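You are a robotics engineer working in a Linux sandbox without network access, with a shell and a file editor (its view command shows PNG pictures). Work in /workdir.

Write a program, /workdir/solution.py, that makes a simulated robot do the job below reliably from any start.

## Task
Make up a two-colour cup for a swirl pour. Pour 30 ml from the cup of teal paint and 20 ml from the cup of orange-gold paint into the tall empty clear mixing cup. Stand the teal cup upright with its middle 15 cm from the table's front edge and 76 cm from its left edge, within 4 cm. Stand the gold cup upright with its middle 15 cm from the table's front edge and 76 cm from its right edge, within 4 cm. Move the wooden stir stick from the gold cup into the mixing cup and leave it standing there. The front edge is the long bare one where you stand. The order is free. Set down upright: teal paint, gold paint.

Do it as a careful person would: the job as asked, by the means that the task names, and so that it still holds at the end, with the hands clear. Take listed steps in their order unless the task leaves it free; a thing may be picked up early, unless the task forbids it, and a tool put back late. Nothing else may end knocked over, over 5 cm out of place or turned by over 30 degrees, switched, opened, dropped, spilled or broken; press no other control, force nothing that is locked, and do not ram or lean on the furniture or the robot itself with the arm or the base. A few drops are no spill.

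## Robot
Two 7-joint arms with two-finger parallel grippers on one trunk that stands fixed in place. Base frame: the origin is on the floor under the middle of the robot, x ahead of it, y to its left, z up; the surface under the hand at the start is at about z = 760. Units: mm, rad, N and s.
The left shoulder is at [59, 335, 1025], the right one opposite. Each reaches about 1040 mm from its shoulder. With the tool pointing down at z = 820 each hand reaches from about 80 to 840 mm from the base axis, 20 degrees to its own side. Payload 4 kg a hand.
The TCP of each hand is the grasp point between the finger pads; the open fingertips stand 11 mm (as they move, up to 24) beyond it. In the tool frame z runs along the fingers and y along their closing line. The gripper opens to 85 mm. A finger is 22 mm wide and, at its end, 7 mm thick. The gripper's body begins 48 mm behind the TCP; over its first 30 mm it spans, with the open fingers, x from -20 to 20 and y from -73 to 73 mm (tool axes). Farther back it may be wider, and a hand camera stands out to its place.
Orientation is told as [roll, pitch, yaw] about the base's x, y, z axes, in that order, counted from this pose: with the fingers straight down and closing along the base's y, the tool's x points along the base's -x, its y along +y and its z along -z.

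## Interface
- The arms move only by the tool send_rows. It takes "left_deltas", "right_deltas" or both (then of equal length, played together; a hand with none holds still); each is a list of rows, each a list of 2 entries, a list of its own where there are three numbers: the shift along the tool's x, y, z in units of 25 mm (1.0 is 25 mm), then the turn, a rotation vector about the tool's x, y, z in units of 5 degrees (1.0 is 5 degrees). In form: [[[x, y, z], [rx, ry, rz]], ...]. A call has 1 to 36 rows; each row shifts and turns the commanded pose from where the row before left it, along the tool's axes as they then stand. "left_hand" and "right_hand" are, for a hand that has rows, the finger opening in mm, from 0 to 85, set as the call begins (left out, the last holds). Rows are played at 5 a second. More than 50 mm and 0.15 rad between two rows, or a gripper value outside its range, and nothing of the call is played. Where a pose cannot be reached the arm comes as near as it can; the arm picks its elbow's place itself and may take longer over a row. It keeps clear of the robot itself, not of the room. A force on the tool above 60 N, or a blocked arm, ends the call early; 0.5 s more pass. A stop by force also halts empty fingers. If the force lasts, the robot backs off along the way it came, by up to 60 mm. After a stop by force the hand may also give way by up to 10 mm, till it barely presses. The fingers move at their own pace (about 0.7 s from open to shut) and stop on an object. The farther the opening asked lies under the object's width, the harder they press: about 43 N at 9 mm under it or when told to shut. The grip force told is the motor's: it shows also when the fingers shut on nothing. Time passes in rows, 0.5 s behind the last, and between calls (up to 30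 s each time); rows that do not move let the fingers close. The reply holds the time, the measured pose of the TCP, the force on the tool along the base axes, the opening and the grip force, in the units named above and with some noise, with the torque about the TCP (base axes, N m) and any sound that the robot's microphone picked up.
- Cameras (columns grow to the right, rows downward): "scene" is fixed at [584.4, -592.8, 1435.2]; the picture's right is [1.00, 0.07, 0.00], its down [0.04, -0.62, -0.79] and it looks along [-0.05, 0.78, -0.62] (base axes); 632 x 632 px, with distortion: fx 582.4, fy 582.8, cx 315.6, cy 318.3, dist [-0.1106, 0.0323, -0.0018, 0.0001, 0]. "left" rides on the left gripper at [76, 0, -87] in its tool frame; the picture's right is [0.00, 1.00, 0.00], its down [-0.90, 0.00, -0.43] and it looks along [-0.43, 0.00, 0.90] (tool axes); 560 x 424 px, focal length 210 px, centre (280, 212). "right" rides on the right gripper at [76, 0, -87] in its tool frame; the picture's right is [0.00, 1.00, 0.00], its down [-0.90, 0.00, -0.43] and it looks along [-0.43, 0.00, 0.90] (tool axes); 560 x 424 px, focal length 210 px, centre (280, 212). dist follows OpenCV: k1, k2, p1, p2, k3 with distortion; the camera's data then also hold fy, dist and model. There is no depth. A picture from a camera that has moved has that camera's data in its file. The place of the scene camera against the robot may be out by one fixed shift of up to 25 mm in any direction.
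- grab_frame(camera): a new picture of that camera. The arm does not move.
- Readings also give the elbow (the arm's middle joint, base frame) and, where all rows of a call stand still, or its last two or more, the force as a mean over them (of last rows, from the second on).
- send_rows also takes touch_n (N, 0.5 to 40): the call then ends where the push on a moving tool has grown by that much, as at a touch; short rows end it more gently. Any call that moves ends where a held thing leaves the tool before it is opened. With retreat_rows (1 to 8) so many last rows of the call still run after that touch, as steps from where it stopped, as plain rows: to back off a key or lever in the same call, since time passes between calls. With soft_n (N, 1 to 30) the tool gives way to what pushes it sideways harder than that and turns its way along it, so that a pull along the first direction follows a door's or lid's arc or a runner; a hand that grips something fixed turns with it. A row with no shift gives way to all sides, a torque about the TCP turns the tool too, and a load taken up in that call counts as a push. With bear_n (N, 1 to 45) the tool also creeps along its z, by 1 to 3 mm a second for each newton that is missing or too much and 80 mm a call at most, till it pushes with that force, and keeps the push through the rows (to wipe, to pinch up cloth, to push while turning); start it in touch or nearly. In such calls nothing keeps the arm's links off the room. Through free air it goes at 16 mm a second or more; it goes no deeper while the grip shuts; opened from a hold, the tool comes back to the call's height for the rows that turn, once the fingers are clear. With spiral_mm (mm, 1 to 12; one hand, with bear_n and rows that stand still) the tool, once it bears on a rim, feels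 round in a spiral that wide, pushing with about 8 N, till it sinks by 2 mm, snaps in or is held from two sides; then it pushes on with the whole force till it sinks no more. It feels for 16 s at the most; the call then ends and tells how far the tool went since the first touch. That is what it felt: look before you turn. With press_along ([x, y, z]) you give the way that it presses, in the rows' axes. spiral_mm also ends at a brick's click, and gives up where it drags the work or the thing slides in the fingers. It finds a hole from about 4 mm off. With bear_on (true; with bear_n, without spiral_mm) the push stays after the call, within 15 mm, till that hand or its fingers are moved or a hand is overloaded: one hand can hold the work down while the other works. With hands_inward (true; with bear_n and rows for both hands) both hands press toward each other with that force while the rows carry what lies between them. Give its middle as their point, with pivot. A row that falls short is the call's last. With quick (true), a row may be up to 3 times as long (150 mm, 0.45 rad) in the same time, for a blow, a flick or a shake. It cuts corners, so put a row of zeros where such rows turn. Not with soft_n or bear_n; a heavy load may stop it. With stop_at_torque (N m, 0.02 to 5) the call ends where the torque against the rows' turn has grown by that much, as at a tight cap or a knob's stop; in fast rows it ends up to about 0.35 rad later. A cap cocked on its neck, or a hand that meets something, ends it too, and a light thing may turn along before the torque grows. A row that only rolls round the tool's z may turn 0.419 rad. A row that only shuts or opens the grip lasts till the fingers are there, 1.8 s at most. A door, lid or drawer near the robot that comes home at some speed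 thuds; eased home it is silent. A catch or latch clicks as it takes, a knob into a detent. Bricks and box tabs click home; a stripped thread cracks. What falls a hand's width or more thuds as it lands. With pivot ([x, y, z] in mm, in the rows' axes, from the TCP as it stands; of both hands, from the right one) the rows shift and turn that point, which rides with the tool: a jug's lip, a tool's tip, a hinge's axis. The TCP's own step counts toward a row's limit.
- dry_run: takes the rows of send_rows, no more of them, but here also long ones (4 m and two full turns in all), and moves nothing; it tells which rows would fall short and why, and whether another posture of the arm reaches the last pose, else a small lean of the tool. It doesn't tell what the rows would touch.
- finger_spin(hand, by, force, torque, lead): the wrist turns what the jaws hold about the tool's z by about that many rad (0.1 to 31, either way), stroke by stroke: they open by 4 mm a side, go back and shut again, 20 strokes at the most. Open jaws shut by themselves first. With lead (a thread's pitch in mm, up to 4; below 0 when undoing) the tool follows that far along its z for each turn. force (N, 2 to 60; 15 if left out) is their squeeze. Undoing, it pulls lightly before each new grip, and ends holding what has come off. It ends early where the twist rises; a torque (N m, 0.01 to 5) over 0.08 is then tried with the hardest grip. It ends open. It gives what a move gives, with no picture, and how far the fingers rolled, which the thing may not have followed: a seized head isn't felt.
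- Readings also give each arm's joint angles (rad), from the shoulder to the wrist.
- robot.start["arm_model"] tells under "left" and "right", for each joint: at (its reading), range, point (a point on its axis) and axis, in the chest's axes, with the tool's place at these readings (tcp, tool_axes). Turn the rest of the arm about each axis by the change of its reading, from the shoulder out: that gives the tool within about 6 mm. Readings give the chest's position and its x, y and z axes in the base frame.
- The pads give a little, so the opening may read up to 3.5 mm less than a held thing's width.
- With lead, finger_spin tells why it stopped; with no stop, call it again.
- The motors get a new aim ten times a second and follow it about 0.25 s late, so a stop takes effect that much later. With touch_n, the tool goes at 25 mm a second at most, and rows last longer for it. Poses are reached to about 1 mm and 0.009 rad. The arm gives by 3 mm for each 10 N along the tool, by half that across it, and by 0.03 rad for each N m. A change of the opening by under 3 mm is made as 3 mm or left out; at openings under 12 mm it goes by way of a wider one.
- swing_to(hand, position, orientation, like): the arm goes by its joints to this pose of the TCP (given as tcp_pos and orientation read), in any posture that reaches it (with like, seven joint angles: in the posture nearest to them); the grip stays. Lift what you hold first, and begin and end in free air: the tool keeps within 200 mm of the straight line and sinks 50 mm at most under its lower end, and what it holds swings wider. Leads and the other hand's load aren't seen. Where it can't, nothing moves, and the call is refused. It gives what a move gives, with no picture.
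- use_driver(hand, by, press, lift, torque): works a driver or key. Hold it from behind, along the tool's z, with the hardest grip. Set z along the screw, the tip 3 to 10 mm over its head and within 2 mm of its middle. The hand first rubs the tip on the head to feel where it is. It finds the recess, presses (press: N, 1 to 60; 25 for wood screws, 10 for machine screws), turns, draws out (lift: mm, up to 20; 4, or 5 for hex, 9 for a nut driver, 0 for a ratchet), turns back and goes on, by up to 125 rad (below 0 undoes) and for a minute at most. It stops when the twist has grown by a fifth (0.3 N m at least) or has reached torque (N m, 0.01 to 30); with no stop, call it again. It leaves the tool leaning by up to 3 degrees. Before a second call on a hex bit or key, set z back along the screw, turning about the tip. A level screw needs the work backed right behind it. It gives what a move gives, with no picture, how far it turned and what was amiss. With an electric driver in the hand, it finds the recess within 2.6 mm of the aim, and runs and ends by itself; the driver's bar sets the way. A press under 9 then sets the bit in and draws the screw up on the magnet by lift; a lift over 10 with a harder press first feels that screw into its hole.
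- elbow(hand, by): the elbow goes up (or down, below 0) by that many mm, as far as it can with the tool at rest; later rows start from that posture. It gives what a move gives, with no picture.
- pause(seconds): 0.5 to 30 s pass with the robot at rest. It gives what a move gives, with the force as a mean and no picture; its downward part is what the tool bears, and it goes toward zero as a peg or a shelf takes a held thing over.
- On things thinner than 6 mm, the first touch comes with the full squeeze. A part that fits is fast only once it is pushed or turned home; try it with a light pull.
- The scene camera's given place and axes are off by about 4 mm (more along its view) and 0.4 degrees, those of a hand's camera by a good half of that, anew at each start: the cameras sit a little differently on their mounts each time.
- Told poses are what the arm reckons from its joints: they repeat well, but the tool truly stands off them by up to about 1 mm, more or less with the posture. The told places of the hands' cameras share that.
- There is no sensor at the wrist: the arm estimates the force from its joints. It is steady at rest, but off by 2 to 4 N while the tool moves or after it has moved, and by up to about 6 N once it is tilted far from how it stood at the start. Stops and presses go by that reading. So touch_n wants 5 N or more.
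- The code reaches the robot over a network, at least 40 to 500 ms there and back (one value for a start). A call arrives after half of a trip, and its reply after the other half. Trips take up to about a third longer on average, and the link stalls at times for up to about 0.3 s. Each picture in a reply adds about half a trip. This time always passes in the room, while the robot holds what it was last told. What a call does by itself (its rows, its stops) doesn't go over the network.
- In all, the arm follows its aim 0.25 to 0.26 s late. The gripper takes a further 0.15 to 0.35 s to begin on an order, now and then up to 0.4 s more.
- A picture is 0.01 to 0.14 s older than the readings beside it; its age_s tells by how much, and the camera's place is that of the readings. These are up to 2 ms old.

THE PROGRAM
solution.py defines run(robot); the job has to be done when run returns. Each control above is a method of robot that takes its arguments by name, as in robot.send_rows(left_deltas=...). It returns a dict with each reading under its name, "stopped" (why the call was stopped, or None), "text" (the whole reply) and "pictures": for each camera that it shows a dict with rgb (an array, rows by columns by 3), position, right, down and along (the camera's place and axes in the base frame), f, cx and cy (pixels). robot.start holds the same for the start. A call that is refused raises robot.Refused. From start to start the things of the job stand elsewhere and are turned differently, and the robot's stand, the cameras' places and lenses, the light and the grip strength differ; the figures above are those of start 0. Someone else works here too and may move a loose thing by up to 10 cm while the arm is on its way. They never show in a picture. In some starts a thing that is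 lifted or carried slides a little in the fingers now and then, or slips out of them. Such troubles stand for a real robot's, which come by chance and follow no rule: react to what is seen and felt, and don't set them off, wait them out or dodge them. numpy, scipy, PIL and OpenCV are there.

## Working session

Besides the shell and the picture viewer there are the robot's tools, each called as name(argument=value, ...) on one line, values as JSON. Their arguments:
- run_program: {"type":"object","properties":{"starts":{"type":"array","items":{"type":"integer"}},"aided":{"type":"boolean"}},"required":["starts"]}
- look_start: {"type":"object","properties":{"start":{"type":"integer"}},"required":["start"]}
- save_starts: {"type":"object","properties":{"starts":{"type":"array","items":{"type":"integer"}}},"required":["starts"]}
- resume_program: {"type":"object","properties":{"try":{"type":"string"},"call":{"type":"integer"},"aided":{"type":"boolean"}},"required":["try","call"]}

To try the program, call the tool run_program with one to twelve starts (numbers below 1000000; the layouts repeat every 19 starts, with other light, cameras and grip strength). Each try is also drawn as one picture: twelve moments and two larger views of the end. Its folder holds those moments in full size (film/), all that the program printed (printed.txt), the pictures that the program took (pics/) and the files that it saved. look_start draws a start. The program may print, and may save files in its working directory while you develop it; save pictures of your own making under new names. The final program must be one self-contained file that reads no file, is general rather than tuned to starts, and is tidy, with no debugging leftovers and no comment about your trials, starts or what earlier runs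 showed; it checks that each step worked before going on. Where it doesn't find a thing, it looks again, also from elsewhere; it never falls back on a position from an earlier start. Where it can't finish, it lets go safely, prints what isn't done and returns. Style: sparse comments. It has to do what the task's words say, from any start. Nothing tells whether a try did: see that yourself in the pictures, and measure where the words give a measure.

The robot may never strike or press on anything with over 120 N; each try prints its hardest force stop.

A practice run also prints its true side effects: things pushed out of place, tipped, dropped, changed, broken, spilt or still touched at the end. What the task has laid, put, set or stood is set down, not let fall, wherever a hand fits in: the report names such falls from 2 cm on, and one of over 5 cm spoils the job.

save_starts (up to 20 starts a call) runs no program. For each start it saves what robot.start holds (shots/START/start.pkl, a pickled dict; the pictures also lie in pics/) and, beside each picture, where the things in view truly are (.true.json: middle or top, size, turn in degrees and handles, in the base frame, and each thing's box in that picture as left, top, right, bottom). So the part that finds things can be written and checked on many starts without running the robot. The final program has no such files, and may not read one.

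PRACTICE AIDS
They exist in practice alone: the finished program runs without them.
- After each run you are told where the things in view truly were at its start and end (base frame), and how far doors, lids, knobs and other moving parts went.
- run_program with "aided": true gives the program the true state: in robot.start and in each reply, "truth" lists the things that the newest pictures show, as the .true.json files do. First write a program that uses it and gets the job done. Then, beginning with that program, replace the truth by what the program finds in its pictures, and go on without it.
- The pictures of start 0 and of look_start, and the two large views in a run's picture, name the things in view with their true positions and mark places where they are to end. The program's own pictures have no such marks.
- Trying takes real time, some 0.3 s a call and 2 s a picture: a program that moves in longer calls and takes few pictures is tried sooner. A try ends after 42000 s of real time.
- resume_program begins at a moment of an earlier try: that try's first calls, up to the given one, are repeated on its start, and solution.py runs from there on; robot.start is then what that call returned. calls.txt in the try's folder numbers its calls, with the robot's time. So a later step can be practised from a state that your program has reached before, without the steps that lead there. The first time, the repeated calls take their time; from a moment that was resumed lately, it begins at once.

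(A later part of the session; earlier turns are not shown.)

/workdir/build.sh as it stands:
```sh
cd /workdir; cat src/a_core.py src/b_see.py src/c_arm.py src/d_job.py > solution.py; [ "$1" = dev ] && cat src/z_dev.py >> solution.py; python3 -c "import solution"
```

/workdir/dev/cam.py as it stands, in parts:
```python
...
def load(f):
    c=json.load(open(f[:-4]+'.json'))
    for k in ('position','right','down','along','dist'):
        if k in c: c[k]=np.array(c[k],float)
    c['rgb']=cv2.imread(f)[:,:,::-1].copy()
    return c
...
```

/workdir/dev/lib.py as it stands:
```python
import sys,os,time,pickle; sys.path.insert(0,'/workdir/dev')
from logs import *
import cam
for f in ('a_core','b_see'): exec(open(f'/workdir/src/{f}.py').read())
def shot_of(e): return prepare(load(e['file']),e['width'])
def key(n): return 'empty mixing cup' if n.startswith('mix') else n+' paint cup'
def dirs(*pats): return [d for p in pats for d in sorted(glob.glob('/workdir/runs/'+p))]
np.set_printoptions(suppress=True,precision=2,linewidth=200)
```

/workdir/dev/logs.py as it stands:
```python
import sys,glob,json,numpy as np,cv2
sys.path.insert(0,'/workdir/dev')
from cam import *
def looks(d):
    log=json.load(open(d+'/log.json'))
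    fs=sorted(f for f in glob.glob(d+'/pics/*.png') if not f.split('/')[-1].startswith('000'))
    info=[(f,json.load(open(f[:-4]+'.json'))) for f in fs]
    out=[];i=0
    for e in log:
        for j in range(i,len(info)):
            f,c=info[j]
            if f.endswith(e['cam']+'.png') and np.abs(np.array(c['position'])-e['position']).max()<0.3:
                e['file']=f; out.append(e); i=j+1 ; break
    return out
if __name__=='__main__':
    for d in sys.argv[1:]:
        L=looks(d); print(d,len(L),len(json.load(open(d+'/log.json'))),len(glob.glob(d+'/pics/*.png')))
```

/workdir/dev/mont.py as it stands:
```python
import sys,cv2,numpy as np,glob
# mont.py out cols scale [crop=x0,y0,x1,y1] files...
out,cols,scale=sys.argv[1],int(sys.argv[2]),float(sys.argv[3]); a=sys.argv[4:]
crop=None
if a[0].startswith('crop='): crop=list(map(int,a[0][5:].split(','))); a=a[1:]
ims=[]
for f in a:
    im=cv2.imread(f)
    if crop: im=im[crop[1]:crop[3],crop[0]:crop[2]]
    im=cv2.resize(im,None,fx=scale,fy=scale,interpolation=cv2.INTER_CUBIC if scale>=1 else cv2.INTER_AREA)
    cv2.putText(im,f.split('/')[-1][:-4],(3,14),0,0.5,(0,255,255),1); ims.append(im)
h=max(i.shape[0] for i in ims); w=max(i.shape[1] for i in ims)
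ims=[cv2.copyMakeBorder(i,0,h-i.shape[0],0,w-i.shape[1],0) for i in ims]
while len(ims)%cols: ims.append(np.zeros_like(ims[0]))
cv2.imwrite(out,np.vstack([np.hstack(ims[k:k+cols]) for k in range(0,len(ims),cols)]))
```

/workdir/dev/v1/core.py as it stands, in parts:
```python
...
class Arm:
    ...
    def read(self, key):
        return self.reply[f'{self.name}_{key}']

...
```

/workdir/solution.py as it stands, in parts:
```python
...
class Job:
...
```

run_program(starts=[4006,4010,3,4007,36,55,74,25,33,4001], aided=true)

```text
start 4006: the program ran to its end; ended at 692 s after 412 calls; force stops 0; side effects: none; picture: runs/026_start4006/film.png
truly, at the start (base frame, mm): teal paint cup middle [721.0, 154.0, 806.0], turned -90.0 degrees; empty mixing cup middle [577.0, 12.0, 806.0], turned 72.0 degrees; bare table front top [367.0, 0.0, 760.0], turned -90.0 degrees; gold paint cup middle [734.0, -130.0, 806.0], turned -90.0 degrees; gold stir stick middle [731.0, -111.0, 831.0], turned -173.0 degrees; cup pour top [577.0, 12.0, 766.0], turned 72.0 degrees; small riser cup middle [620.0, 550.0, 788.0], turned -90.0 degrees; white stir stick middle [723.0, -248.0, 825.0], turned -103.0 degrees
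truly, at the end (base frame, mm): teal paint cup middle [397.0, 149.0, 804.0], turned -22.0 degrees; empty mixing cup middle [577.0, 12.0, 806.0], turned 72.0 degrees; bare table front top [367.0, 0.0, 760.0], turned -90.0 degrees; gold paint cup middle [398.0, -142.0, 804.0], turned -15.0 degrees; gold stir stick middle [577.0, 33.0, 833.0], turned -178.0 degrees; cup pour top [577.0, 12.0, 766.0], turned 72.0 degrees; kitchen scale tare button middle [539.0, -555.0, 781.0], slid to -0.0 (shut 0.0, open 2.0); kitchen scale middle [625.0, -500.0, 771.0], turned -90.0 degrees; small riser cup middle [620.0, 550.0, 788.0], turned -90.0 degrees; copper stir stick middle [716.0, 273.0, 830.0], turned -168.0 degrees; white stir stick middle [723.0, -248.0, 825.0], turned -103.0 degrees; copper paint cup middle [719.0, 255.0, 806.0], turned -90.0 degrees; teal stir stick middle [394.0, 168.0, 828.0], turned -172.0 degrees; measuring jug middle [747.0, -265.0, 822.0], turned 133.0 degrees; blank canvas middle [705.0, 635.0, 819.0], turned -90.0 degrees; small riser cup middle [790.0, 550.0, 788.0], turned -90.0 degrees
truly, parts that move: spinner switch turns from -12 (shut) to 12 (open) degrees: -12 at the start, -12 to -12 on the way, -12 at the end; spinner plate turns from 0 (shut) to 360 (open) degrees: -0 at the start, -0 to -0 on the way, -0 at the end; kitchen scale tare button slides from 0 (shut) to 2 (open) mm: -0 at the start, -0 to -0 on the way, -0 at the end; gold bottle lid turns from 0 (shut) to 150 (open) degrees: 0 at the start, 0 to 0 on the way, 0 at the end
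GRIP teal -15 -28 0 6.5
POUR teal 82.0 68.77 64.0
POUR teal 64.0 72.67 53.0
POUR teal 53.0 75.77 42.0
POUR teal 42.0 79.82 31.0
GRIP gold 15 -12 0 6.5
POUR gold 59.0 73.99 47.0
POUR gold 47.0 77.82 37.0
POUR gold 37.0 82.16 26.0
The job is done.

start 4010: the program ran to its end; ended at 725 s after 412 calls; force stops 0; side effects: none; picture: runs/026_start4010/film.png
truly, at the start (base frame, mm): teal paint cup middle [821.0, 154.0, 806.0], turned -90.0 degrees; empty mixing cup middle [691.0, 19.0, 806.0], turned 140.0 degrees; bare table front top [467.0, 0.0, 760.0], turned -90.0 degrees; gold paint cup middle [834.0, -130.0, 806.0], turned -90.0 degrees; gold stir stick middle [831.0, -111.0, 831.0], turned -173.0 degrees; cup pour top [691.0, 19.0, 766.0], turned 140.0 degrees
truly, at the end (base frame, mm): teal paint cup middle [489.0, 155.0, 804.0], turned -2.0 degrees; empty mixing cup middle [691.0, 19.0, 806.0], turned 140.0 degrees; bare table front top [467.0, 0.0, 760.0], turned -90.0 degrees; gold paint cup middle [494.0, -144.0, 804.0], turned 13.0 degrees; gold stir stick middle [690.0, 37.0, 830.0], turned -175.0 degrees; cup pour top [691.0, 19.0, 766.0], turned 140.0 degrees; kitchen scale tare button middle [639.0, -555.0, 781.0], slid to -0.0 (shut 0.0, open 2.0); teal stir stick middle [495.0, 173.0, 828.0], turned 166.0 degrees; kitchen scale middle [725.0, -500.0, 771.0], turned -90.0 degrees; small riser cup middle [720.0, 550.0, 788.0], turned -90.0 degrees; copper stir stick middle [816.0, 273.0, 830.0], turned -168.0 degrees; white stir stick middle [823.0, -248.0, 825.0], turned -103.0 degrees; copper paint cup middle [819.0, 255.0, 806.0], turned -90.0 degrees; blank canvas middle [805.0, 635.0, 819.0], turned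 -90.0 degrees; measuring jug middle [847.0, -265.0, 822.0], turned 133.0 degrees; spinner switch middle [608.0, -760.0, 784.0], turned to -12.0 degrees (shut -12.0, open 12.0)
truly, parts that move: spinner switch turns from -12 (shut) to 12 (open) degrees: -12 at the start, -12 to -12 on the way, -12 at the end; kitchen scale tare button slides from 0 (shut) to 2 (open) mm: -0 at the start, -0 to -0 on the way, -0 at the end; spinner plate turns from 0 (shut) to 360 (open) degrees: -0 at the start, -0 to -0 on the way, -0 at the end; gold bottle lid turns from 0 (shut) to 150 (open) degrees: 0 at the start, 0 to 0 on the way, 0 at the end
GRIP teal -15 -28 0 6.5
POUR teal 75.0 70.16 65.0
POUR teal 65.0 72.42 50.0
POUR teal 50.0 76.76 40.0
POUR teal 40.0 80.71 29.0
GRIP gold 28 -20 0 4
POUR gold 59.0 73.99 48.0
POUR gold 48.0 77.46 38.0
POUR gold 38.0 81.66 27.0
The job is done.

start 3: the program ran to its end; ended at 722 s after 446 calls; force stops 0; side effects: none; picture: runs/026_start3/film.png
truly, at the start (base frame, mm): teal paint cup middle [771.0, 154.0, 806.0], turned -90.0 degrees; empty mixing cup middle [642.0, 15.0, 806.0], turned 111.0 degrees; bare table front top [417.0, 0.0, 760.0], turned -90.0 degrees; gold paint cup middle [784.0, -130.0, 806.0], turned -90.0 degrees; gold stir stick middle [781.0, -111.0, 831.0], turned -173.0 degrees; cup pour top [642.0, 15.0, 766.0], turned 111.0 degrees
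truly, at the end (base frame, mm): teal paint cup middle [442.0, 154.0, 804.0], turned -40.0 degrees; empty mixing cup middle [642.0, 15.0, 806.0], turned 111.0 degrees; bare table front top [417.0, 0.0, 760.0], turned -90.0 degrees; gold paint cup middle [448.0, -144.0, 804.0], turned 6.0 degrees; gold stir stick middle [640.0, 33.0, 830.0], turned -176.0 degrees; cup pour top [642.0, 15.0, 766.0], turned 111.0 degrees; kitchen scale tare button middle [589.0, -555.0, 781.0], slid to -0.0 (shut 0.0, open 2.0); kitchen scale middle [675.0, -500.0, 771.0], turned -90.0 degrees; small riser cup middle [670.0, 550.0, 788.0], turned -90.0 degrees; teal stir stick middle [449.0, 171.0, 829.0], turned 163.0 degrees; copper stir stick middle [766.0, 273.0, 830.0], turned -169.0 degrees; white stir stick middle [773.0, -248.0, 825.0], turned -103.0 degrees; copper paint cup middle [769.0, 255.0, 806.0], turned -90.0 degrees; measuring jug middle [797.0, -265.0, 822.0], turned 133.0 degrees; blank canvas middle [755.0, 635.0, 819.0], turned -90.0 degrees; drip tray middle [755.0, 635.0, 773.0], turned -90.0 degrees
truly, parts that move: spinner switch turns from -12 (shut) to 12 (open) degrees: -12 at the start, -12 to -12 on the way, -12 at the end; kitchen scale tare button slides from 0 (shut) to 2 (open) mm: -0 at the start, -0 to -0 on the way, -0 at the end; spinner plate turns from 0 (shut) to 360 (open) degrees: -0 at the start, -0 to -0 on the way, -0 at the end; gold bottle lid turns from 0 (shut) to 150 (open) degrees: 0 at the start, 0 to 0 on the way, 0 at the end
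GRIP teal -15 -28 0 6.5
POUR teal 90.0 67.35 75.0
POUR teal 75.0 70.16 62.0
POUR teal 62.0 73.18 51.0
POUR teal 51.0 76.42 40.0
GRIP gold 15 -8 0 6.5
POUR gold 68.0 71.7 57.0
POUR gold 57.0 74.56 47.0
POUR gold 47.0 77.82 37.0
POUR gold 37.0 82.16 25.0
The job is done.

start 4007: the program ran to its end; ended at 634 s after 379 calls; force stops 0; side effects: none; picture: runs/026_start4007/film.png
truly, at the start (base frame, mm): teal paint cup middle [821.0, 204.0, 806.0], turned -90.0 degrees; empty mixing cup middle [702.0, 52.0, 806.0], turned -53.0 degrees; bare table front top [468.0, 50.0, 760.0], turned -90.0 degrees; gold paint cup middle [834.0, -80.0, 806.0], turned -90.0 degrees; gold stir stick middle [831.0, -61.0, 831.0], turned -173.0 degrees; cup pour top [702.0, 52.0, 766.0], turned -53.0 degrees
truly, at the end (base frame, mm): teal paint cup middle [488.0, 200.0, 804.0], turned -85.0 degrees; empty mixing cup middle [702.0, 52.0, 806.0], turned -53.0 degrees; bare table front top [468.0, 50.0, 760.0], turned -90.0 degrees; gold paint cup middle [834.0, -80.0, 806.0], turned -90.0 degrees; gold stir stick middle [831.0, -61.0, 831.0], turned -173.0 degrees; cup pour top [702.0, 52.0, 766.0], turned -53.0 degrees; kitchen scale tare button middle [639.0, -505.0, 781.0], slid to -0.0 (shut 0.0, open 2.0); teal stir stick middle [494.0, 218.0, 828.0], turned 168.0 degrees; kitchen scale middle [725.0, -450.0, 771.0], turned -90.0 degrees; small riser cup middle [720.0, 600.0, 788.0], turned -90.0 degrees; copper stir stick middle [816.0, 323.0, 830.0], turned -168.0 degrees; white stir stick middle [823.0, -198.0, 833.0], turned -101.0 degrees; copper paint cup middle [819.0, 305.0, 806.0], turned -90.0 degrees; blank canvas middle [805.0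, 685.0, 819.0], turned -90.0 degrees; measuring jug middle [846.0, -215.0, 822.0], turned 132.0 degrees; spinner switch middle [608.0, -710.0, 784.0], turned to -12.0 degrees (shut -12.0, open 12.0)
truly, parts that move: spinner switch turns from -12 (shut) to 12 (open) degrees: -12 at the start, -12 to -12 on the way, -12 at the end; spinner plate turns from 0 (shut) to 360 (open) degrees: -0 at the start, -0 to -0 on the way, -0 at the end; kitchen scale tare button slides from 0 (shut) to 2 (open) mm: -0 at the start, -0 to -0 on the way, -0 at the end; gold bottle lid turns from 0 (shut) to 150 (open) degrees: 0 at the start, 0 to 0 on the way, 0 at the end
GRIP teal -15 -28 0 6.5
POUR teal 80.0 69.16 66.0
POUR teal 66.0 72.18 54.0
POUR teal 54.0 75.46 43.0
POUR teal 43.0 79.39 32.0
GRIP gold -28 -44 0 0.5
Looking again: the right hand did not arrive (stopped in row 6 (right hand): the force on the tool changed by as much as was asked; the commanded pose now lies on the row's line, as far along as the tool got).
GRIP gold -28 -48 0 0.5
Looking again: the right hand did not arrive (stopped in row 5 (right hand): the force on the tool changed by as much as was asked; the commanded pose now lies on the row's line, as far along as the tool got).
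GRIP gold -28 -48 0 0.5
Looking again: the right hand did not arrive (stopped in row 5 (right hand): the force on the tool changed by as much as was asked; the commanded pose now lies on the row's line, as far along as the tool got).
GRIP gold -28 -48 0 0.5
Giving up on the gold cup: the right hand did not arrive (stopped in row 6 (right hand): the force on the tool changed by as much as was asked; the commanded pose now lies on the row's line, as far along as the tool got).
Looking again: the left hand did not arrive (out of reach).
Looking again: the left hand did not arrive (out of reach).
Looking again: the left hand did not arrive (out of reach).
Stopping: the left hand did not arrive (out of reach).
Not done: pouring 20 ml of gold paint (0 ml are in); standing the gold cup in its place; standing the stick in the mixing cup.

start 36: the program ran to its end; ended at 738 s after 446 calls; force stops 0; side effects: none; picture: runs/026_start36/film.png
truly, at the start (base frame, mm): teal paint cup middle [821.0, 204.0, 806.0], turned -90.0 degrees; empty mixing cup middle [702.0, 52.0, 806.0], turned -53.0 degrees; bare table front top [468.0, 50.0, 760.0], turned -90.0 degrees; gold paint cup middle [834.0, -80.0, 806.0], turned -90.0 degrees; gold stir stick middle [831.0, -61.0, 831.0], turned -173.0 degrees; cup pour top [702.0, 52.0, 766.0], turned -53.0 degrees
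truly, at the end (base frame, mm): teal paint cup middle [492.0, 197.0, 804.0], turned -87.0 degrees; empty mixing cup middle [702.0, 52.0, 806.0], turned -52.0 degrees; bare table front top [468.0, 50.0, 760.0], turned -90.0 degrees; gold paint cup middle [494.0, -97.0, 804.0], turned -83.0 degrees; gold stir stick middle [704.0, 71.0, 831.0], turned 177.0 degrees; cup pour top [702.0, 52.0, 766.0], turned -52.0 degrees; kitchen scale tare button middle [639.0, -505.0, 781.0], slid to -0.0 (shut 0.0, open 2.0); teal stir stick middle [491.0, 215.0, 828.0], turned -176.0 degrees; kitchen scale middle [725.0, -450.0, 771.0], turned -90.0 degrees; small riser cup middle [720.0, 600.0, 788.0], turned -90.0 degrees; copper stir stick middle [816.0, 323.0, 830.0], turned -169.0 degrees; copper paint cup middle [819.0, 305.0, 806.0], turned -90.0 degrees; white stir stick middle [824.0, -198.0, 825.0], turned -103.0 degrees; blank canvas middle [805.0, 685.0, 819.0], turned -90.0 degrees; measuring jug middle [847.0, -215.0, 822.0], turned 133.0 degrees; spinner switch middle [608.0, -710.0, 784.0], turned to -12.0 degrees (shut -12.0, open 12.0)
truly, parts that move: spinner switch turns from -12 (shut) to 12 (open) degrees: -12 at the start, -12 to -12 on the way, -12 at the end; kitchen scale tare button slides from 0 (shut) to 2 (open) mm: -0 at the start, -0 to -0 on the way, -0 at the end; spinner plate turns from 0 (shut) to 360 (open) degrees: -0 at the start, -0 to -0 on the way, -0 at the end; gold bottle lid turns from 0 (shut) to 150 (open) degrees: 0 at the start, 0 to 0 on the way, 0 at the end
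GRIP teal -15 -28 0 6.5
POUR teal 89.0 67.52 74.0
POUR teal 74.0 70.37 62.0
POUR teal 62.0 73.18 52.0
POUR teal 52.0 76.09 42.0
GRIP gold 28 -24 0 4
POUR gold 69.0 71.47 57.0
POUR gold 57.0 74.56 46.0
POUR gold 46.0 78.2 35.0
POUR gold 35.0 83.23 24.0
The job is done.

start 55: the program ran to its end; ended at 796 s after 446 calls; force stops 0; side effects: none; picture: runs/026_start55/film.png
truly, at the start (base frame, mm): teal paint cup middle [821.0, 204.0, 806.0], turned -90.0 degrees; empty mixing cup middle [702.0, 52.0, 806.0], turned -53.0 degrees; bare table front top [467.0, 50.0, 760.0], turned -90.0 degrees; gold paint cup middle [834.0, -80.0, 806.0], turned -90.0 degrees; gold stir stick middle [831.0, -61.0, 831.0], turned -173.0 degrees; cup pour top [702.0, 52.0, 766.0], turned -53.0 degrees
truly, at the end (base frame, mm): teal paint cup middle [493.0, 196.0, 804.0], turned -74.0 degrees; empty mixing cup middle [702.0, 52.0, 806.0], turned -52.0 degrees; bare table front top [467.0, 50.0, 760.0], turned -90.0 degrees; gold paint cup middle [495.0, -95.0, 804.0], turned -73.0 degrees; gold stir stick middle [703.0, 73.0, 832.0], turned -179.0 degrees; cup pour top [702.0, 52.0, 766.0], turned -52.0 degrees; kitchen scale tare button middle [639.0, -505.0, 781.0], slid to -0.0 (shut 0.0, open 2.0); teal stir stick middle [490.0, 215.0, 828.0], turned -175.0 degrees; kitchen scale middle [725.0, -450.0, 771.0], turned -90.0 degrees; small riser cup middle [720.0, 600.0, 788.0], turned -90.0 degrees; copper stir stick middle [816.0, 323.0, 830.0], turned -169.0 degrees; white stir stick middle [824.0, -197.0, 825.0], turned -103.0 degrees; copper paint cup middle [819.0, 305.0, 806.0], turned -90.0 degrees; measuring jug middle [847.0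, -215.0, 822.0], turned 133.0 degrees; blank canvas middle [805.0, 685.0, 819.0], turned -90.0 degrees; spinner switch middle [608.0, -710.0, 784.0], turned to -12.0 degrees (shut -12.0, open 12.0)
truly, parts that move: spinner switch turns from -12 (shut) to 12 (open) degrees: -12 at the start, -12 to -12 on the way, -12 at the end; kitchen scale tare button slides from 0 (shut) to 2 (open) mm: -0 at the start, -0 to -0 on the way, -0 at the end; spinner plate turns from 0 (shut) to 360 (open) degrees: -0 at the start, -0 to -0 on the way, -0 at the end; gold bottle lid turns from 0 (shut) to 150 (open) degrees: 0 at the start, 0 to 0 on the way, 0 at the end
GRIP teal -15 -28 0 6.5
POUR teal 78.0 69.55 65.0
POUR teal 65.0 72.42 55.0
POUR teal 55.0 75.15 45.0
POUR teal 45.0 78.59 35.0
GRIP gold 28 -28 0 2
POUR gold 67.0 71.94 56.0
POUR gold 56.0 74.85 45.0
POUR gold 45.0 78.59 35.0
POUR gold 35.0 83.23 25.0
The job is done.

start 74: the program ran to its end; ended at 561 s after 379 calls; force stops 0; side effects: none; picture: runs/026_start74/film.png
truly, at the start (base frame, mm): teal paint cup middle [821.0, 204.0, 806.0], turned -90.0 degrees; empty mixing cup middle [702.0, 52.0, 806.0], turned -53.0 degrees; bare table front top [468.0, 50.0, 760.0], turned -90.0 degrees; gold paint cup middle [834.0, -80.0, 806.0], turned -90.0 degrees; gold stir stick middle [831.0, -61.0, 831.0], turned -173.0 degrees; cup pour top [702.0, 52.0, 766.0], turned -53.0 degrees
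truly, at the end (base frame, mm): teal paint cup middle [489.0, 199.0, 804.0], turned -70.0 degrees; empty mixing cup middle [702.0, 52.0, 806.0], turned -53.0 degrees; bare table front top [468.0, 50.0, 760.0], turned -90.0 degrees; gold paint cup middle [834.0, -80.0, 806.0], turned -90.0 degrees; gold stir stick middle [831.0, -61.0, 831.0], turned -173.0 degrees; cup pour top [702.0, 52.0, 766.0], turned -53.0 degrees; kitchen scale tare button middle [639.0, -505.0, 781.0], slid to -0.0 (shut 0.0, open 2.0); teal stir stick middle [488.0, 222.0, 832.0], turned -180.0 degrees; kitchen scale middle [725.0, -450.0, 771.0], turned -90.0 degrees; small riser cup middle [720.0, 600.0, 788.0], turned -90.0 degrees; copper stir stick middle [816.0, 323.0, 830.0], turned -168.0 degrees; white stir stick middle [823.0, -199.0, 832.0], turned -101.0 degrees; copper paint cup middle [819.0, 305.0, 806.0], turned -90.0 degrees; measuring jug middle [846.0, -216.0, 822.0], turned 135.0 degrees; blank canvas middle [805.0, 685.0, 819.0], turned -90.0 degrees; spinner switch middle [608.0, -710.0, 784.0], turned to -12.0 degrees (shut -12.0, open 12.0)
truly, parts that move: spinner switch turns from -12 (shut) to 12 (open) degrees: -12 at the start, -12 to -12 on the way, -12 at the end; kitchen scale tare button slides from 0 (shut) to 2 (open) mm: -0 at the start, -0 to -0 on the way, -0 at the end; spinner plate turns from 0 (shut) to 360 (open) degrees: -0 at the start, -0 to -0 on the way, -0 at the end; gold bottle lid turns from 0 (shut) to 150 (open) degrees: 0 at the start, 0 to 0 on the way, 0 at the end
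GRIP teal -15 -24 0 6.5
POUR teal 74.0 70.37 61.0
POUR teal 61.0 73.45 51.0
POUR teal 51.0 76.42 40.0
POUR teal 40.0 80.71 28.0
GRIP gold -28 -40 0 0.5
Looking again: the right hand did not arrive (stopped in row 6 (right hand): the force on the tool changed by as much as was asked; the commanded pose now lies on the row's line, as far along as the tool got).
GRIP gold -28 -48 0 0.5
Looking again: the right hand did not arrive (stopped in row 5 (right hand): the force on the tool changed by as much as was asked; the commanded pose now lies on the row's line, as far along as the tool got).
GRIP gold -28 -48 0 0.5
Looking again: the right hand did not arrive (stopped in row 5 (right hand): the force on the tool changed by as much as was asked; the commanded pose now lies on the row's line, as far along as the tool got).
GRIP gold -28 -48 0 0.5
Giving up on the gold cup: the right hand did not arrive (stopped in row 6 (right hand): the force on the tool changed by as much as was asked; the commanded pose now lies on the row's line, as far along as the tool got).
Looking again: the left hand did not arrive (out of reach).
Looking again: the left hand did not arrive (out of reach).
Looking again: the left hand did not arrive (out of reach).
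Stopping: the left hand did not arrive (out of reach).
Not done: pouring 20 ml of gold paint (0 ml are in); standing the gold cup in its place; standing the stick in the mixing cup.

start 25: the program ran to its end; ended at 741 s after 494 calls; force stops 0; side effects: cup teal tipped; picture: runs/026_start25/film.png
truly, at the start (base frame, mm): teal paint cup middle [821.0, 154.0, 806.0], turned -90.0 degrees; empty mixing cup middle [702.0, 13.0, 806.0], turned 128.0 degrees; bare table front top [467.0, 0.0, 760.0], turned -90.0 degrees; gold paint cup middle [834.0, -130.0, 806.0], turned -90.0 degrees; gold stir stick middle [831.0, -111.0, 831.0], turned -173.0 degrees; cup pour top [702.0, 13.0, 766.0], turned 128.0 degrees
truly, at the end (base frame, mm): teal paint cup middle [501.0, 90.0, 790.0], turned 6.0 degrees; empty mixing cup middle [702.0, 13.0, 806.0], turned 128.0 degrees; bare table front top [467.0, 0.0, 760.0], turned -90.0 degrees; gold paint cup middle [491.0, -148.0, 804.0], turned -28.0 degrees; gold stir stick middle [696.0, 33.0, 832.0], turned -161.0 degrees; cup pour top [702.0, 13.0, 766.0], turned 128.0 degrees; teal stir stick middle [489.0, 398.0, 761.0], turned 179.0 degrees; kitchen scale tare button middle [639.0, -555.0, 781.0], slid to -0.0 (shut 0.0, open 2.0); kitchen scale middle [725.0, -500.0, 771.0], turned -90.0 degrees; small riser cup middle [720.0, 550.0, 788.0], turned -90.0 degrees; copper stir stick middle [816.0, 273.0, 830.0], turned -169.0 degrees; white stir stick middle [824.0, -247.0, 825.0], turned -103.0 degrees; copper paint cup middle [819.0, 255.0, 806.0], turned -90.0 degrees; blank canvas middle [805.0, 635.0, 819.0], turned -90.0 degrees; measuring jug middle [847.0, -265.0, 822.0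], turned 133.0 degrees; spinner switch middle [608.0, -760.0, 784.0], turned to -12.0 degrees (shut -12.0, open 12.0)
truly, parts that move: spinner switch turns from -12 (shut) to 12 (open) degrees: -12 at the start, -12 to -12 on the way, -12 at the end; kitchen scale tare button slides from 0 (shut) to 2 (open) mm: -0 at the start, -0 to -0 on the way, -0 at the end; spinner plate turns from 0 (shut) to 360 (open) degrees: -0 at the start, -0 to -0 on the way, -0 at the end; gold bottle lid turns from 0 (shut) to 150 (open) degrees: 0 at the start, 0 to 0 on the way, 0 at the end
GRIP teal -15 -28 0 6.5
POUR teal 79.0 69.35 66.0
POUR teal 66.0 72.18 55.0
POUR teal 55.0 75.15 45.0
POUR teal 45.0 78.59 33.0
Looking again: the teal cup is not where it was.
Giving up on the teal cup: the teal cup was not found again.
GRIP gold 28 -24 0 2
POUR gold 61.0 73.45 51.0
POUR gold 51.0 76.42 42.0
POUR gold 42.0 79.82 32.0
POUR gold 32.0 85.01 20.0
Looking again: the teal cup is not where it was.
Stopping: the teal cup was not found again.
The job is done.

start 33: the program ran to its end; ended at 744 s after 446 calls; force stops 0; side effects: none; picture: runs/026_start33/film.png
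truly, at the start (base frame, mm): teal paint cup middle [821.0, 154.0, 806.0], turned -90.0 degrees; empty mixing cup middle [698.0, -17.0, 806.0], turned 134.0 degrees; bare table front top [467.0, 0.0, 760.0], turned -90.0 degrees; gold paint cup middle [834.0, -130.0, 806.0], turned -90.0 degrees; gold stir stick middle [831.0, -111.0, 831.0], turned -173.0 degrees; cup pour top [698.0, -17.0, 766.0], turned 134.0 degrees
truly, at the end (base frame, mm): teal paint cup middle [490.0, 147.0, 804.0], turned -47.0 degrees; empty mixing cup middle [698.0, -17.0, 806.0], turned 134.0 degrees; bare table front top [467.0, 0.0, 760.0], turned -90.0 degrees; gold paint cup middle [490.0, -148.0, 804.0], turned -51.0 degrees; gold stir stick middle [696.0, 6.0, 834.0], turned -175.0 degrees; cup pour top [698.0, -17.0, 766.0], turned 134.0 degrees; kitchen scale tare button middle [639.0, -555.0, 781.0], slid to -0.0 (shut 0.0, open 2.0); teal stir stick middle [489.0, 169.0, 832.0], turned -178.0 degrees; kitchen scale middle [725.0, -500.0, 771.0], turned -90.0 degrees; measuring jug middle [847.0, -265.0, 822.0], turned 133.0 degrees; spinner switch middle [608.0, -760.0, 784.0], turned to -12.0 degrees (shut -12.0, open 12.0); drip tray middle [805.0, 635.0, 773.0], turned -90.0 degrees
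truly, parts that move: spinner switch turns from -12 (shut) to 12 (open) degrees: -12 at the start, -12 to -12 on the way, -12 at the end; kitchen scale tare button slides from 0 (shut) to 2 (open) mm: -0 at the start, -0 to -0 on the way, -0 at the end; spinner plate turns from 0 (shut) to 360 (open) degrees: -0 at the start, -0 to -0 on the way, -0 at the end; gold bottle lid turns from 0 (shut) to 150 (open) degrees: 0 at the start, 0 to 0 on the way, 0 at the end
GRIP teal -15 -28 0 6.5
POUR teal 78.0 69.55 65.0
POUR teal 65.0 72.42 54.0
POUR teal 54.0 75.46 43.0
POUR teal 43.0 79.39 33.0
GRIP gold 28 -24 0 2
POUR gold 66.0 72.18 56.0
POUR gold 56.0 74.85 46.0
POUR gold 46.0 78.2 37.0
POUR gold 37.0 82.16 26.0
The job is done.

start 4001: the program ran to its end; ended at 625 s after 412 calls; force stops 0; side effects: none; picture: runs/026_start4001/film.png
truly, at the start (base frame, mm): teal paint cup middle [771.0, 154.0, 806.0], turned -90.0 degrees; empty mixing cup middle [613.0, -18.0, 806.0], turned -96.0 degrees; bare table front top [417.0, 0.0, 760.0], turned -90.0 degrees; gold paint cup middle [784.0, -130.0, 806.0], turned -90.0 degrees; gold stir stick middle [781.0, -111.0, 831.0], turned -173.0 degrees; cup pour top [613.0, -18.0, 766.0], turned -96.0 degrees
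truly, at the end (base frame, mm): teal paint cup middle [444.0, 160.0, 804.0], turned -41.0 degrees; empty mixing cup middle [613.0, -18.0, 806.0], turned -96.0 degrees; bare table front top [417.0, 0.0, 760.0], turned -90.0 degrees; gold paint cup middle [442.0, -144.0, 804.0], turned -19.0 degrees; gold stir stick middle [607.0, 3.0, 834.0], turned -160.0 degrees; cup pour top [613.0, -18.0, 766.0], turned -96.0 degrees; kitchen scale tare button middle [589.0, -555.0, 781.0], slid to -0.0 (shut 0.0, open 2.0); kitchen scale middle [675.0, -500.0, 771.0], turned -90.0 degrees; small riser cup middle [670.0, 550.0, 788.0], turned -90.0 degrees; teal stir stick middle [454.0, 181.0, 832.0], turned 158.0 degrees; copper stir stick middle [766.0, 273.0, 830.0], turned -168.0 degrees; white stir stick middle [773.0, -248.0, 825.0], turned -103.0 degrees; copper paint cup middle [769.0, 255.0, 806.0], turned -90.0 degrees; measuring jug middle [797.0, -265.0, 822.0], turned 133.0 degrees; blank canvas middle [755.0, 635.0, 819.0], turned -90.0 degrees; drip tray middle [755.0, 635.0, 773.0], turned -90.0 degrees
truly, parts that move: spinner switch turns from -12 (shut) to 12 (open) degrees: -12 at the start, -12 to -12 on the way, -12 at the end; kitchen scale tare button slides from 0 (shut) to 2 (open) mm: -0 at the start, -0 to -0 on the way, -0 at the end; spinner plate turns from 0 (shut) to 360 (open) degrees: -0 at the start, -0 to -0 on the way, -0 at the end; gold bottle lid turns from 0 (shut) to 150 (open) degrees: 0 at the start, 0 to 0 on the way, 0 at the end
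GRIP teal -15 -28 0 6.5
POUR teal 71.0 71.02 59.0
POUR teal 59.0 73.99 48.0
POUR teal 48.0 77.46 38.0
POUR teal 38.0 81.66 27.0
GRIP gold 15 -4 0 6.5
POUR gold 57.0 74.56 46.0
POUR gold 46.0 78.2 36.0
POUR gold 36.0 82.68 25.0
The job is done.
```

```bash
cd /workdir; python3 - <<'E'
exec(open('/workdir/dev/lib.py').read())
L=looks('runs/026_start25')
for i,e in enumerate(L):
    if 270<e['clock']<440:
        t=e['truth']['teal paint cup']; p,R=map(np.array,e['pose'])
        print(i,e['file'][-13:-4],e['tag'],round(e['clock'],1),'tcp',p,'w',e['width'],'teal',t['centre'],t.get('tilt'),'teal paint cup' in e['seen'],np.round(e['cups']['teal']))
E
awk '$2>330 && $2<400 {printf "%s:%s:%s ", $1,$2,$4}' runs/026_start25/calls.txt
```

```text
50 208_right pour 274.6 tcp [641.9 -57.8 858.7] w 5.7 teal [639.0, -91.0, 821.0] 0 True [640. -92.]
51 210_right pour 277.8 tcp [707.   73.  963.9] w 5.3 teal [713.0, 66.0, 913.0] 35 True [640. -92.]
52 217_right pour 292.7 tcp [644.8 -56.9 859.8] w 5.3 teal [646.0, -91.0, 821.0] 7 True [640. -92.]
53 225_right move_cup 305.0 tcp [ 683.7 -483.5  962. ] w 22.0 teal [738.0, -487.0, 824.0] 0 True [ 728. -501.]
54 228_right weigh 309.7 tcp [ 587.4 -477.1  899. ] w 60.0 teal [738.0, -487.0, 824.0] 0 True [ 742. -489.]
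55 229_right weigh 309.7 tcp [ 587.4 -477.1  899. ] w 60.0 teal [738.0, -487.0, 824.0] 0 True [ 742. -489.]
56 230_right weigh 309.7 tcp [ 587.4 -477.1  899. ] w 60.0 teal [738.0, -487.0, 824.0] 0 True [ 742. -489.]
57 234_right take_cup 313.5 tcp [ 696.7 -473.3  956.3] w 22.0 teal [738.0, -487.0, 824.0] 0 True [ 742. -489.]
58 237_right take_cup 316.2 tcp [ 723.3 -454.   902.1] w 22.0 teal [738.0, -487.0, 824.0] 0 True [ 742. -489.]
59 247_right move_cup 333.9 tcp [447.  168.3 937.4] w 22.0 teal [501.0, 90.0, 790.0] 82 True [492. 153.]
60 254_right sweep 345.4 tcp [ 340.4   12.4 1017.7] w 0.0 teal [501.0, 90.0, 790.0] 82 True [492. 153.]
61 256_right sweep 346.9 tcp [ 300.7  112.3 1016.9] w 0.0 teal [501.0, 90.0, 790.0] 82 True [492. 153.]
62 258_right sweep 348.2 tcp [ 339.6  191.6 1016. ] w 0.0 teal [501.0, 90.0, 790.0] 82 True [492. 153.]
63 260_right sweep 350.0 tcp [ 399.7   83.  1017.9] w 0.0 teal [501.0, 90.0, 790.0] 82 True [492. 153.]
64 262_right sweep 351.5 tcp [ 359.6  183.  1016.7] w 0.0 teal [501.0, 90.0, 790.0] 82 True [492. 153.]
65 264_right sweep 353.4 tcp [ 398.8  191.5 1016.7] w 0.0 teal [501.0, 90.0, 790.0] 82 True [492. 153.]
66 266_right sweep 356.5 tcp [ 310.   -78.2 1018.3] w 0.0 teal [501.0, 90.0, 790.0] 82 True [492. 153.]
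67 269_right sweep 358.2 tcp [ 269.7   22.3 1017.2] w 0.0 teal [501.0, 90.0, 790.0] 82 True [492. 153.]
68 271_right sweep 360.5 tcp [ 309.7  121.3 1016.3] w 0.0 teal [501.0, 90.0, 790.0] 82 True [492. 153.]
69 /278_left insert_stick 370.9 tcp [ 469.7  196.1 1003.3] w 1.5 teal [501.0, 90.0, 790.0] 82 True [492. 153.]
70 /281_left insert_stick 371.9 tcp [ 470.2  196.6 1003.2] w 1.5 teal [501.0, 90.0, 790.0] 82 True [492. 153.]
71 293_right take_cup 392.1 tcp [ 796.2 -159.5  937.3] w 22.0 teal [501.0, 90.0, 790.0] 82 True [492. 153.]
72 296_right take_cup 395.1 tcp [ 797.5 -125.4  882.4] w 22.0 teal [501.0, 90.0, 790.0] 82 True [492. 153.]
73 306_right move_cup 410.5 tcp [ 453.8 -178.9  938.8] w 22.4 teal [501.0, 90.0, 790.0] 82 True [492. 153.]
74 /309_left view_stick 418.3 tcp [ 417.4 -119.9  982.7] w 25.8 teal [501.0, 90.0, 790.0] 82 True [492. 153.]
75 /313_left draw_stick 421.4 tcp [459.1 -67.1 936.9] w 25.8 teal [501.0, 90.0, 790.0] 82 True [492. 153.]
76 323_right take_cup 437.9 tcp [ 445.9 -126.5  938.6] w 22.4 teal [501.0, 90.0, 790.0] 82 True [492. 153.]
212:331.4:send_rows 213:333.9:send_rows 214:334.0:grab_frame 215:334.2:dry_run 216:335.1:send_rows 217:339.3:send_rows 218:341.9:swing_to 219:345.4:send_rows 220:345.5:grab_frame 221:346.9:send_rows 222:347.0:grab_frame 223:348.2:send_rows 224:348.3:grab_frame 225:350.0:send_rows 226:350.1:grab_frame 227:351.5:send_rows 228:351.6:grab_frame 229:353.4:send_rows 230:353.5:grab_frame 231:356.5:send_rows 232:356.6:grab_frame 233:358.2:send_rows 234:358.3:grab_frame 235:360.5:send_rows 236:360.6:grab_frame 237:361.4:dry_run 238:362.4:send_rows 239:367.3:send_rows 240:368.6:swing_to 241:368.7:dry_run 242:370.9:send_rows 243:370.9:grab_frame 244:371.1:dry_run 245:371.9:send_rows 246:371.9:grab_frame 247:376.6:send_rows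 248:378.8:send_rows 249:380.2:send_rows 250:381.8:send_rows 251:385.0:send_rows 252:386.9:swing_to 253:387.9:send_rows 254:388.7:swing_to 255:389.3:dry_run 256:392.1:send_rows 257:392.2:grab_frame 258:393.4:pause 259:395.1:send_rows 260:395.1:grab_frame 261:397.6:send_rows 262:399.0:send_rows 
```

View /workdir/runs/026_start25/film.png

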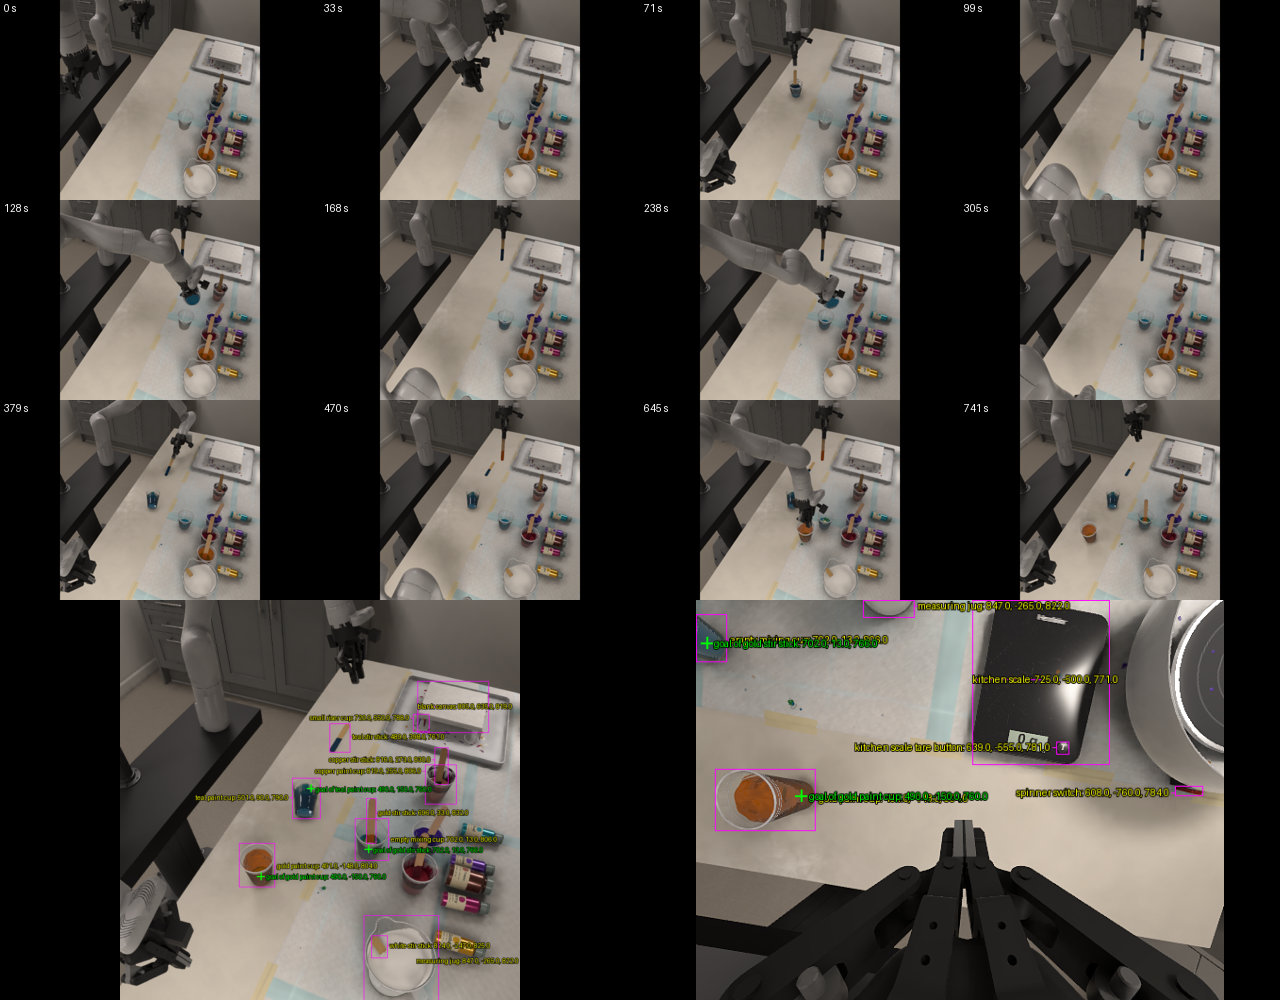

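```bash
cd /workdir; sed -n '200,214p' runs/026_start25/calls.txt; cp solution.py dev/sol_026.py; sh build.sh; cat >> solution.py <<'E'


def run(robot):
    job = Job(robot); arm = job.right
    def show(tag):
        r = robot.grab_frame(camera='right'); s = robot.grab_frame(camera='scene')
        t = [t for t in r['truth'] + s['truth'] if t['name'] == 'teal paint cup']
        print(tag, r['clock'], r['right_tcp_pos'], r['right_orientation'], r['right_width'], r['right_contact_force'], t and (t[0]['centre'], t[0].get('tilt')))
    print(robot.start['text'])
    show('start')
E
python3 dev/mont.py dev/a.png 3 1 runs/026_start25/pics/234_right.png runs/026_start25/pics/237_right.png runs/026_start25/pics/247_right.png
```

```text
200 311.3 s dry_run
201 313.5 s send_rows
202 313.5 s grab_frame
203 314.7 s pause
204 316.2 s send_rows
205 316.3 s grab_frame
206 318.9 s send_rows
207 320.2 s send_rows
208 321.6 s send_rows
209 327.4 s send_rows
210 328.4 s pause
211 330.0 s send_rows
212 331.4 s send_rows
213 333.9 s send_rows
214 334.0 s grab_frame
```

View /workdir/dev/a.png

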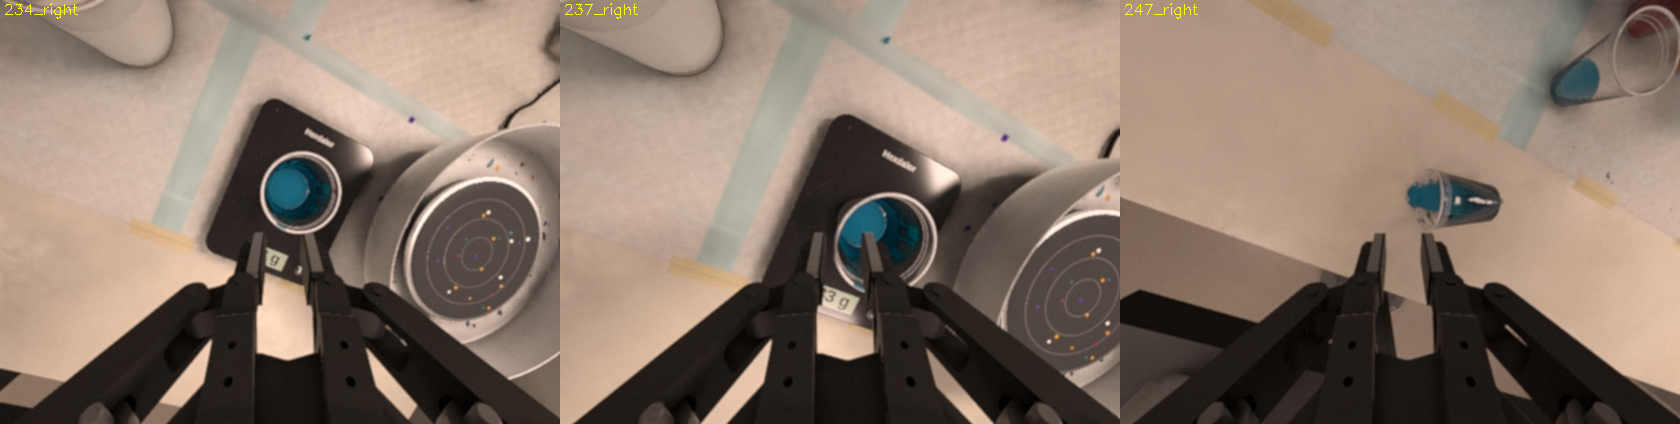

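resume_program(try="026_start25", call=209, aided=true)

```text
start 25: the program crashed; ended at 328 s after 2 calls; force stops 0; side effects: cup teal is still touched; stick teal is still touched; picture: runs/027_start25/film.png
truly, at the start (base frame, mm): teal paint cup middle [821.0, 154.0, 806.0], turned -90.0 degrees; empty mixing cup middle [702.0, 13.0, 806.0], turned 128.0 degrees; bare table front top [467.0, 0.0, 760.0], turned -90.0 degrees; gold paint cup middle [834.0, -130.0, 806.0], turned -90.0 degrees; gold stir stick middle [831.0, -111.0, 831.0], turned -173.0 degrees; cup pour top [702.0, 13.0, 766.0], turned 128.0 degrees
truly, at the end (base frame, mm): teal paint cup middle [486.0, 131.0, 810.0], turned -49.0 degrees; empty mixing cup middle [702.0, 13.0, 806.0], turned 128.0 degrees; bare table front top [467.0, 0.0, 760.0], turned -90.0 degrees; gold paint cup middle [834.0, -130.0, 806.0], turned -90.0 degrees; gold stir stick middle [831.0, -111.0, 831.0], turned -173.0 degrees; cup pour top [702.0, 13.0, 766.0], turned 128.0 degrees; teal stir stick middle [559.0, 392.0, 935.0], turned -154.0 degrees; small riser cup middle [720.0, 550.0, 788.0], turned -90.0 degrees; copper stir stick middle [816.0, 273.0, 830.0], turned -169.0 degrees; copper paint cup middle [819.0, 255.0, 806.0], turned -90.0 degrees; violet stir stick middle [832.0, 73.0, 830.0], turned 161.0 degrees; violet paint cup middle [826.0, 56.0, 806.0], turned -90.0 degrees; blank canvas middle [805.0, 635.0, 819.0], turned -90.0 degrees; berry stir stick middle [823.0, -19.0, 831.0], turned -171.0 degrees; small riser cup middle [720.0, 720.0, 788.0], turned -90.0 degrees; drip tray middle [805.0, 635.0, 773.0], turned -90.0 degrees
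truly, parts that move: spinner switch turns from -12 (shut) to 12 (open) degrees: -12 at the start, -12 to -12 on the way, -12 at the end; kitchen scale tare button slides from 0 (shut) to 2 (open) mm: -0 at the start, -0 to -0 on the way, -0 at the end; spinner plate turns from 0 (shut) to 360 (open) degrees: -0 at the start, -0 to -0 on the way, -0 at the end
clock: 327.4
left_tcp_pos: [548.7, 417.1, 1006.9]
left_orientation: [0.351, 0.0, -2.683]
left_contact_force: [0.5, -0.6, 1.0]
left_wrist_torque: [0.05, 0.16, -0.03]
left_width: 1.5
left_gripper_force: 16.3
left_joint angles: [-0.342, 0.447, 0.08, 1.471, -0.408, 1.237, 0.094]
left_elbow: [230.0, 395.7, 1404.0]
right_tcp_pos: [471.3, 183.2, 857.3]
right_orientation: [0.14, 0.26, -2.665]
right_contact_force: [1.4, -2.2, 0.7]
right_wrist_torque: [-0.05, 0.01, 0.06]
right_width: 3.4
right_gripper_force: 18.8
right_joint angles: [1.058, 0.881, 0.099, 1.147, 0.211, 0.972, -0.648]
right_elbow: [225.1, -49.0, 1291.9]
right joints allow a turn about the tool's z of: [2.967, -4.189]
chest position: [0.1, 0.1, 1024.7]
chest axes: [[1.0, 0.0001, 0.0], [-0.0001, 1.0, 0.0], [0.0, 0.0, 1.0]]
Traceback (most recent call last):
  File "solution.py", line 903, in run
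    show('start')
    ~~~~^^^^^^^^^
  File "solution.py", line 901, in show
    print(tag, r['clock'], r['right_tcp_pos'], r['right_orientation'], r['right_width'], r['right_contact_force'], t and (t[0]['centre'], t[0].get('tilt')))
               ~^^^^^^^^^
KeyError: 'clock'
```

```bash
cd /workdir; ls runs/027_start25/pics runs/027_start25/film; python3 dev/mont.py dev/a.png 2 1.5 $(ls runs/027_start25/pics/*right.png | tail -1) $(ls runs/027_start25/pics/*scene.png | tail -1); python3 - <<'E'
exec(open('/workdir/dev/lib.py').read())
from collections import Counter
c=Counter()
for d in dirs('026_*','021_*','022_*'):
    for e in json.load(open(d+'/log.json')):
        if e['tag']=='pour': c[e['width']]+=1
print(sorted(c.items()))
E
```

```text
runs/027_start25/film:
00_0s.png
01_28s.png
02_47s.png
03_71s.png
04_90s.png
05_112s.png
06_139s.png
07_168s.png
08_199s.png
09_251s.png
10_305s.png
11_328s.png

runs/027_start25/pics:
244_right.json
244_right.png
245_scene.json
245_scene.png
[(4.9, 1), (5.1, 6), (5.2, 14), (5.3, 3), (5.5, 2), (5.6, 14), (5.7, 27), (5.8, 4), (5.9, 39), (6.0, 24), (6.1, 33), (6.3, 17), (6.4, 22), (6.5, 108), (6.7, 5), (6.8, 7), (6.9, 4)]
```

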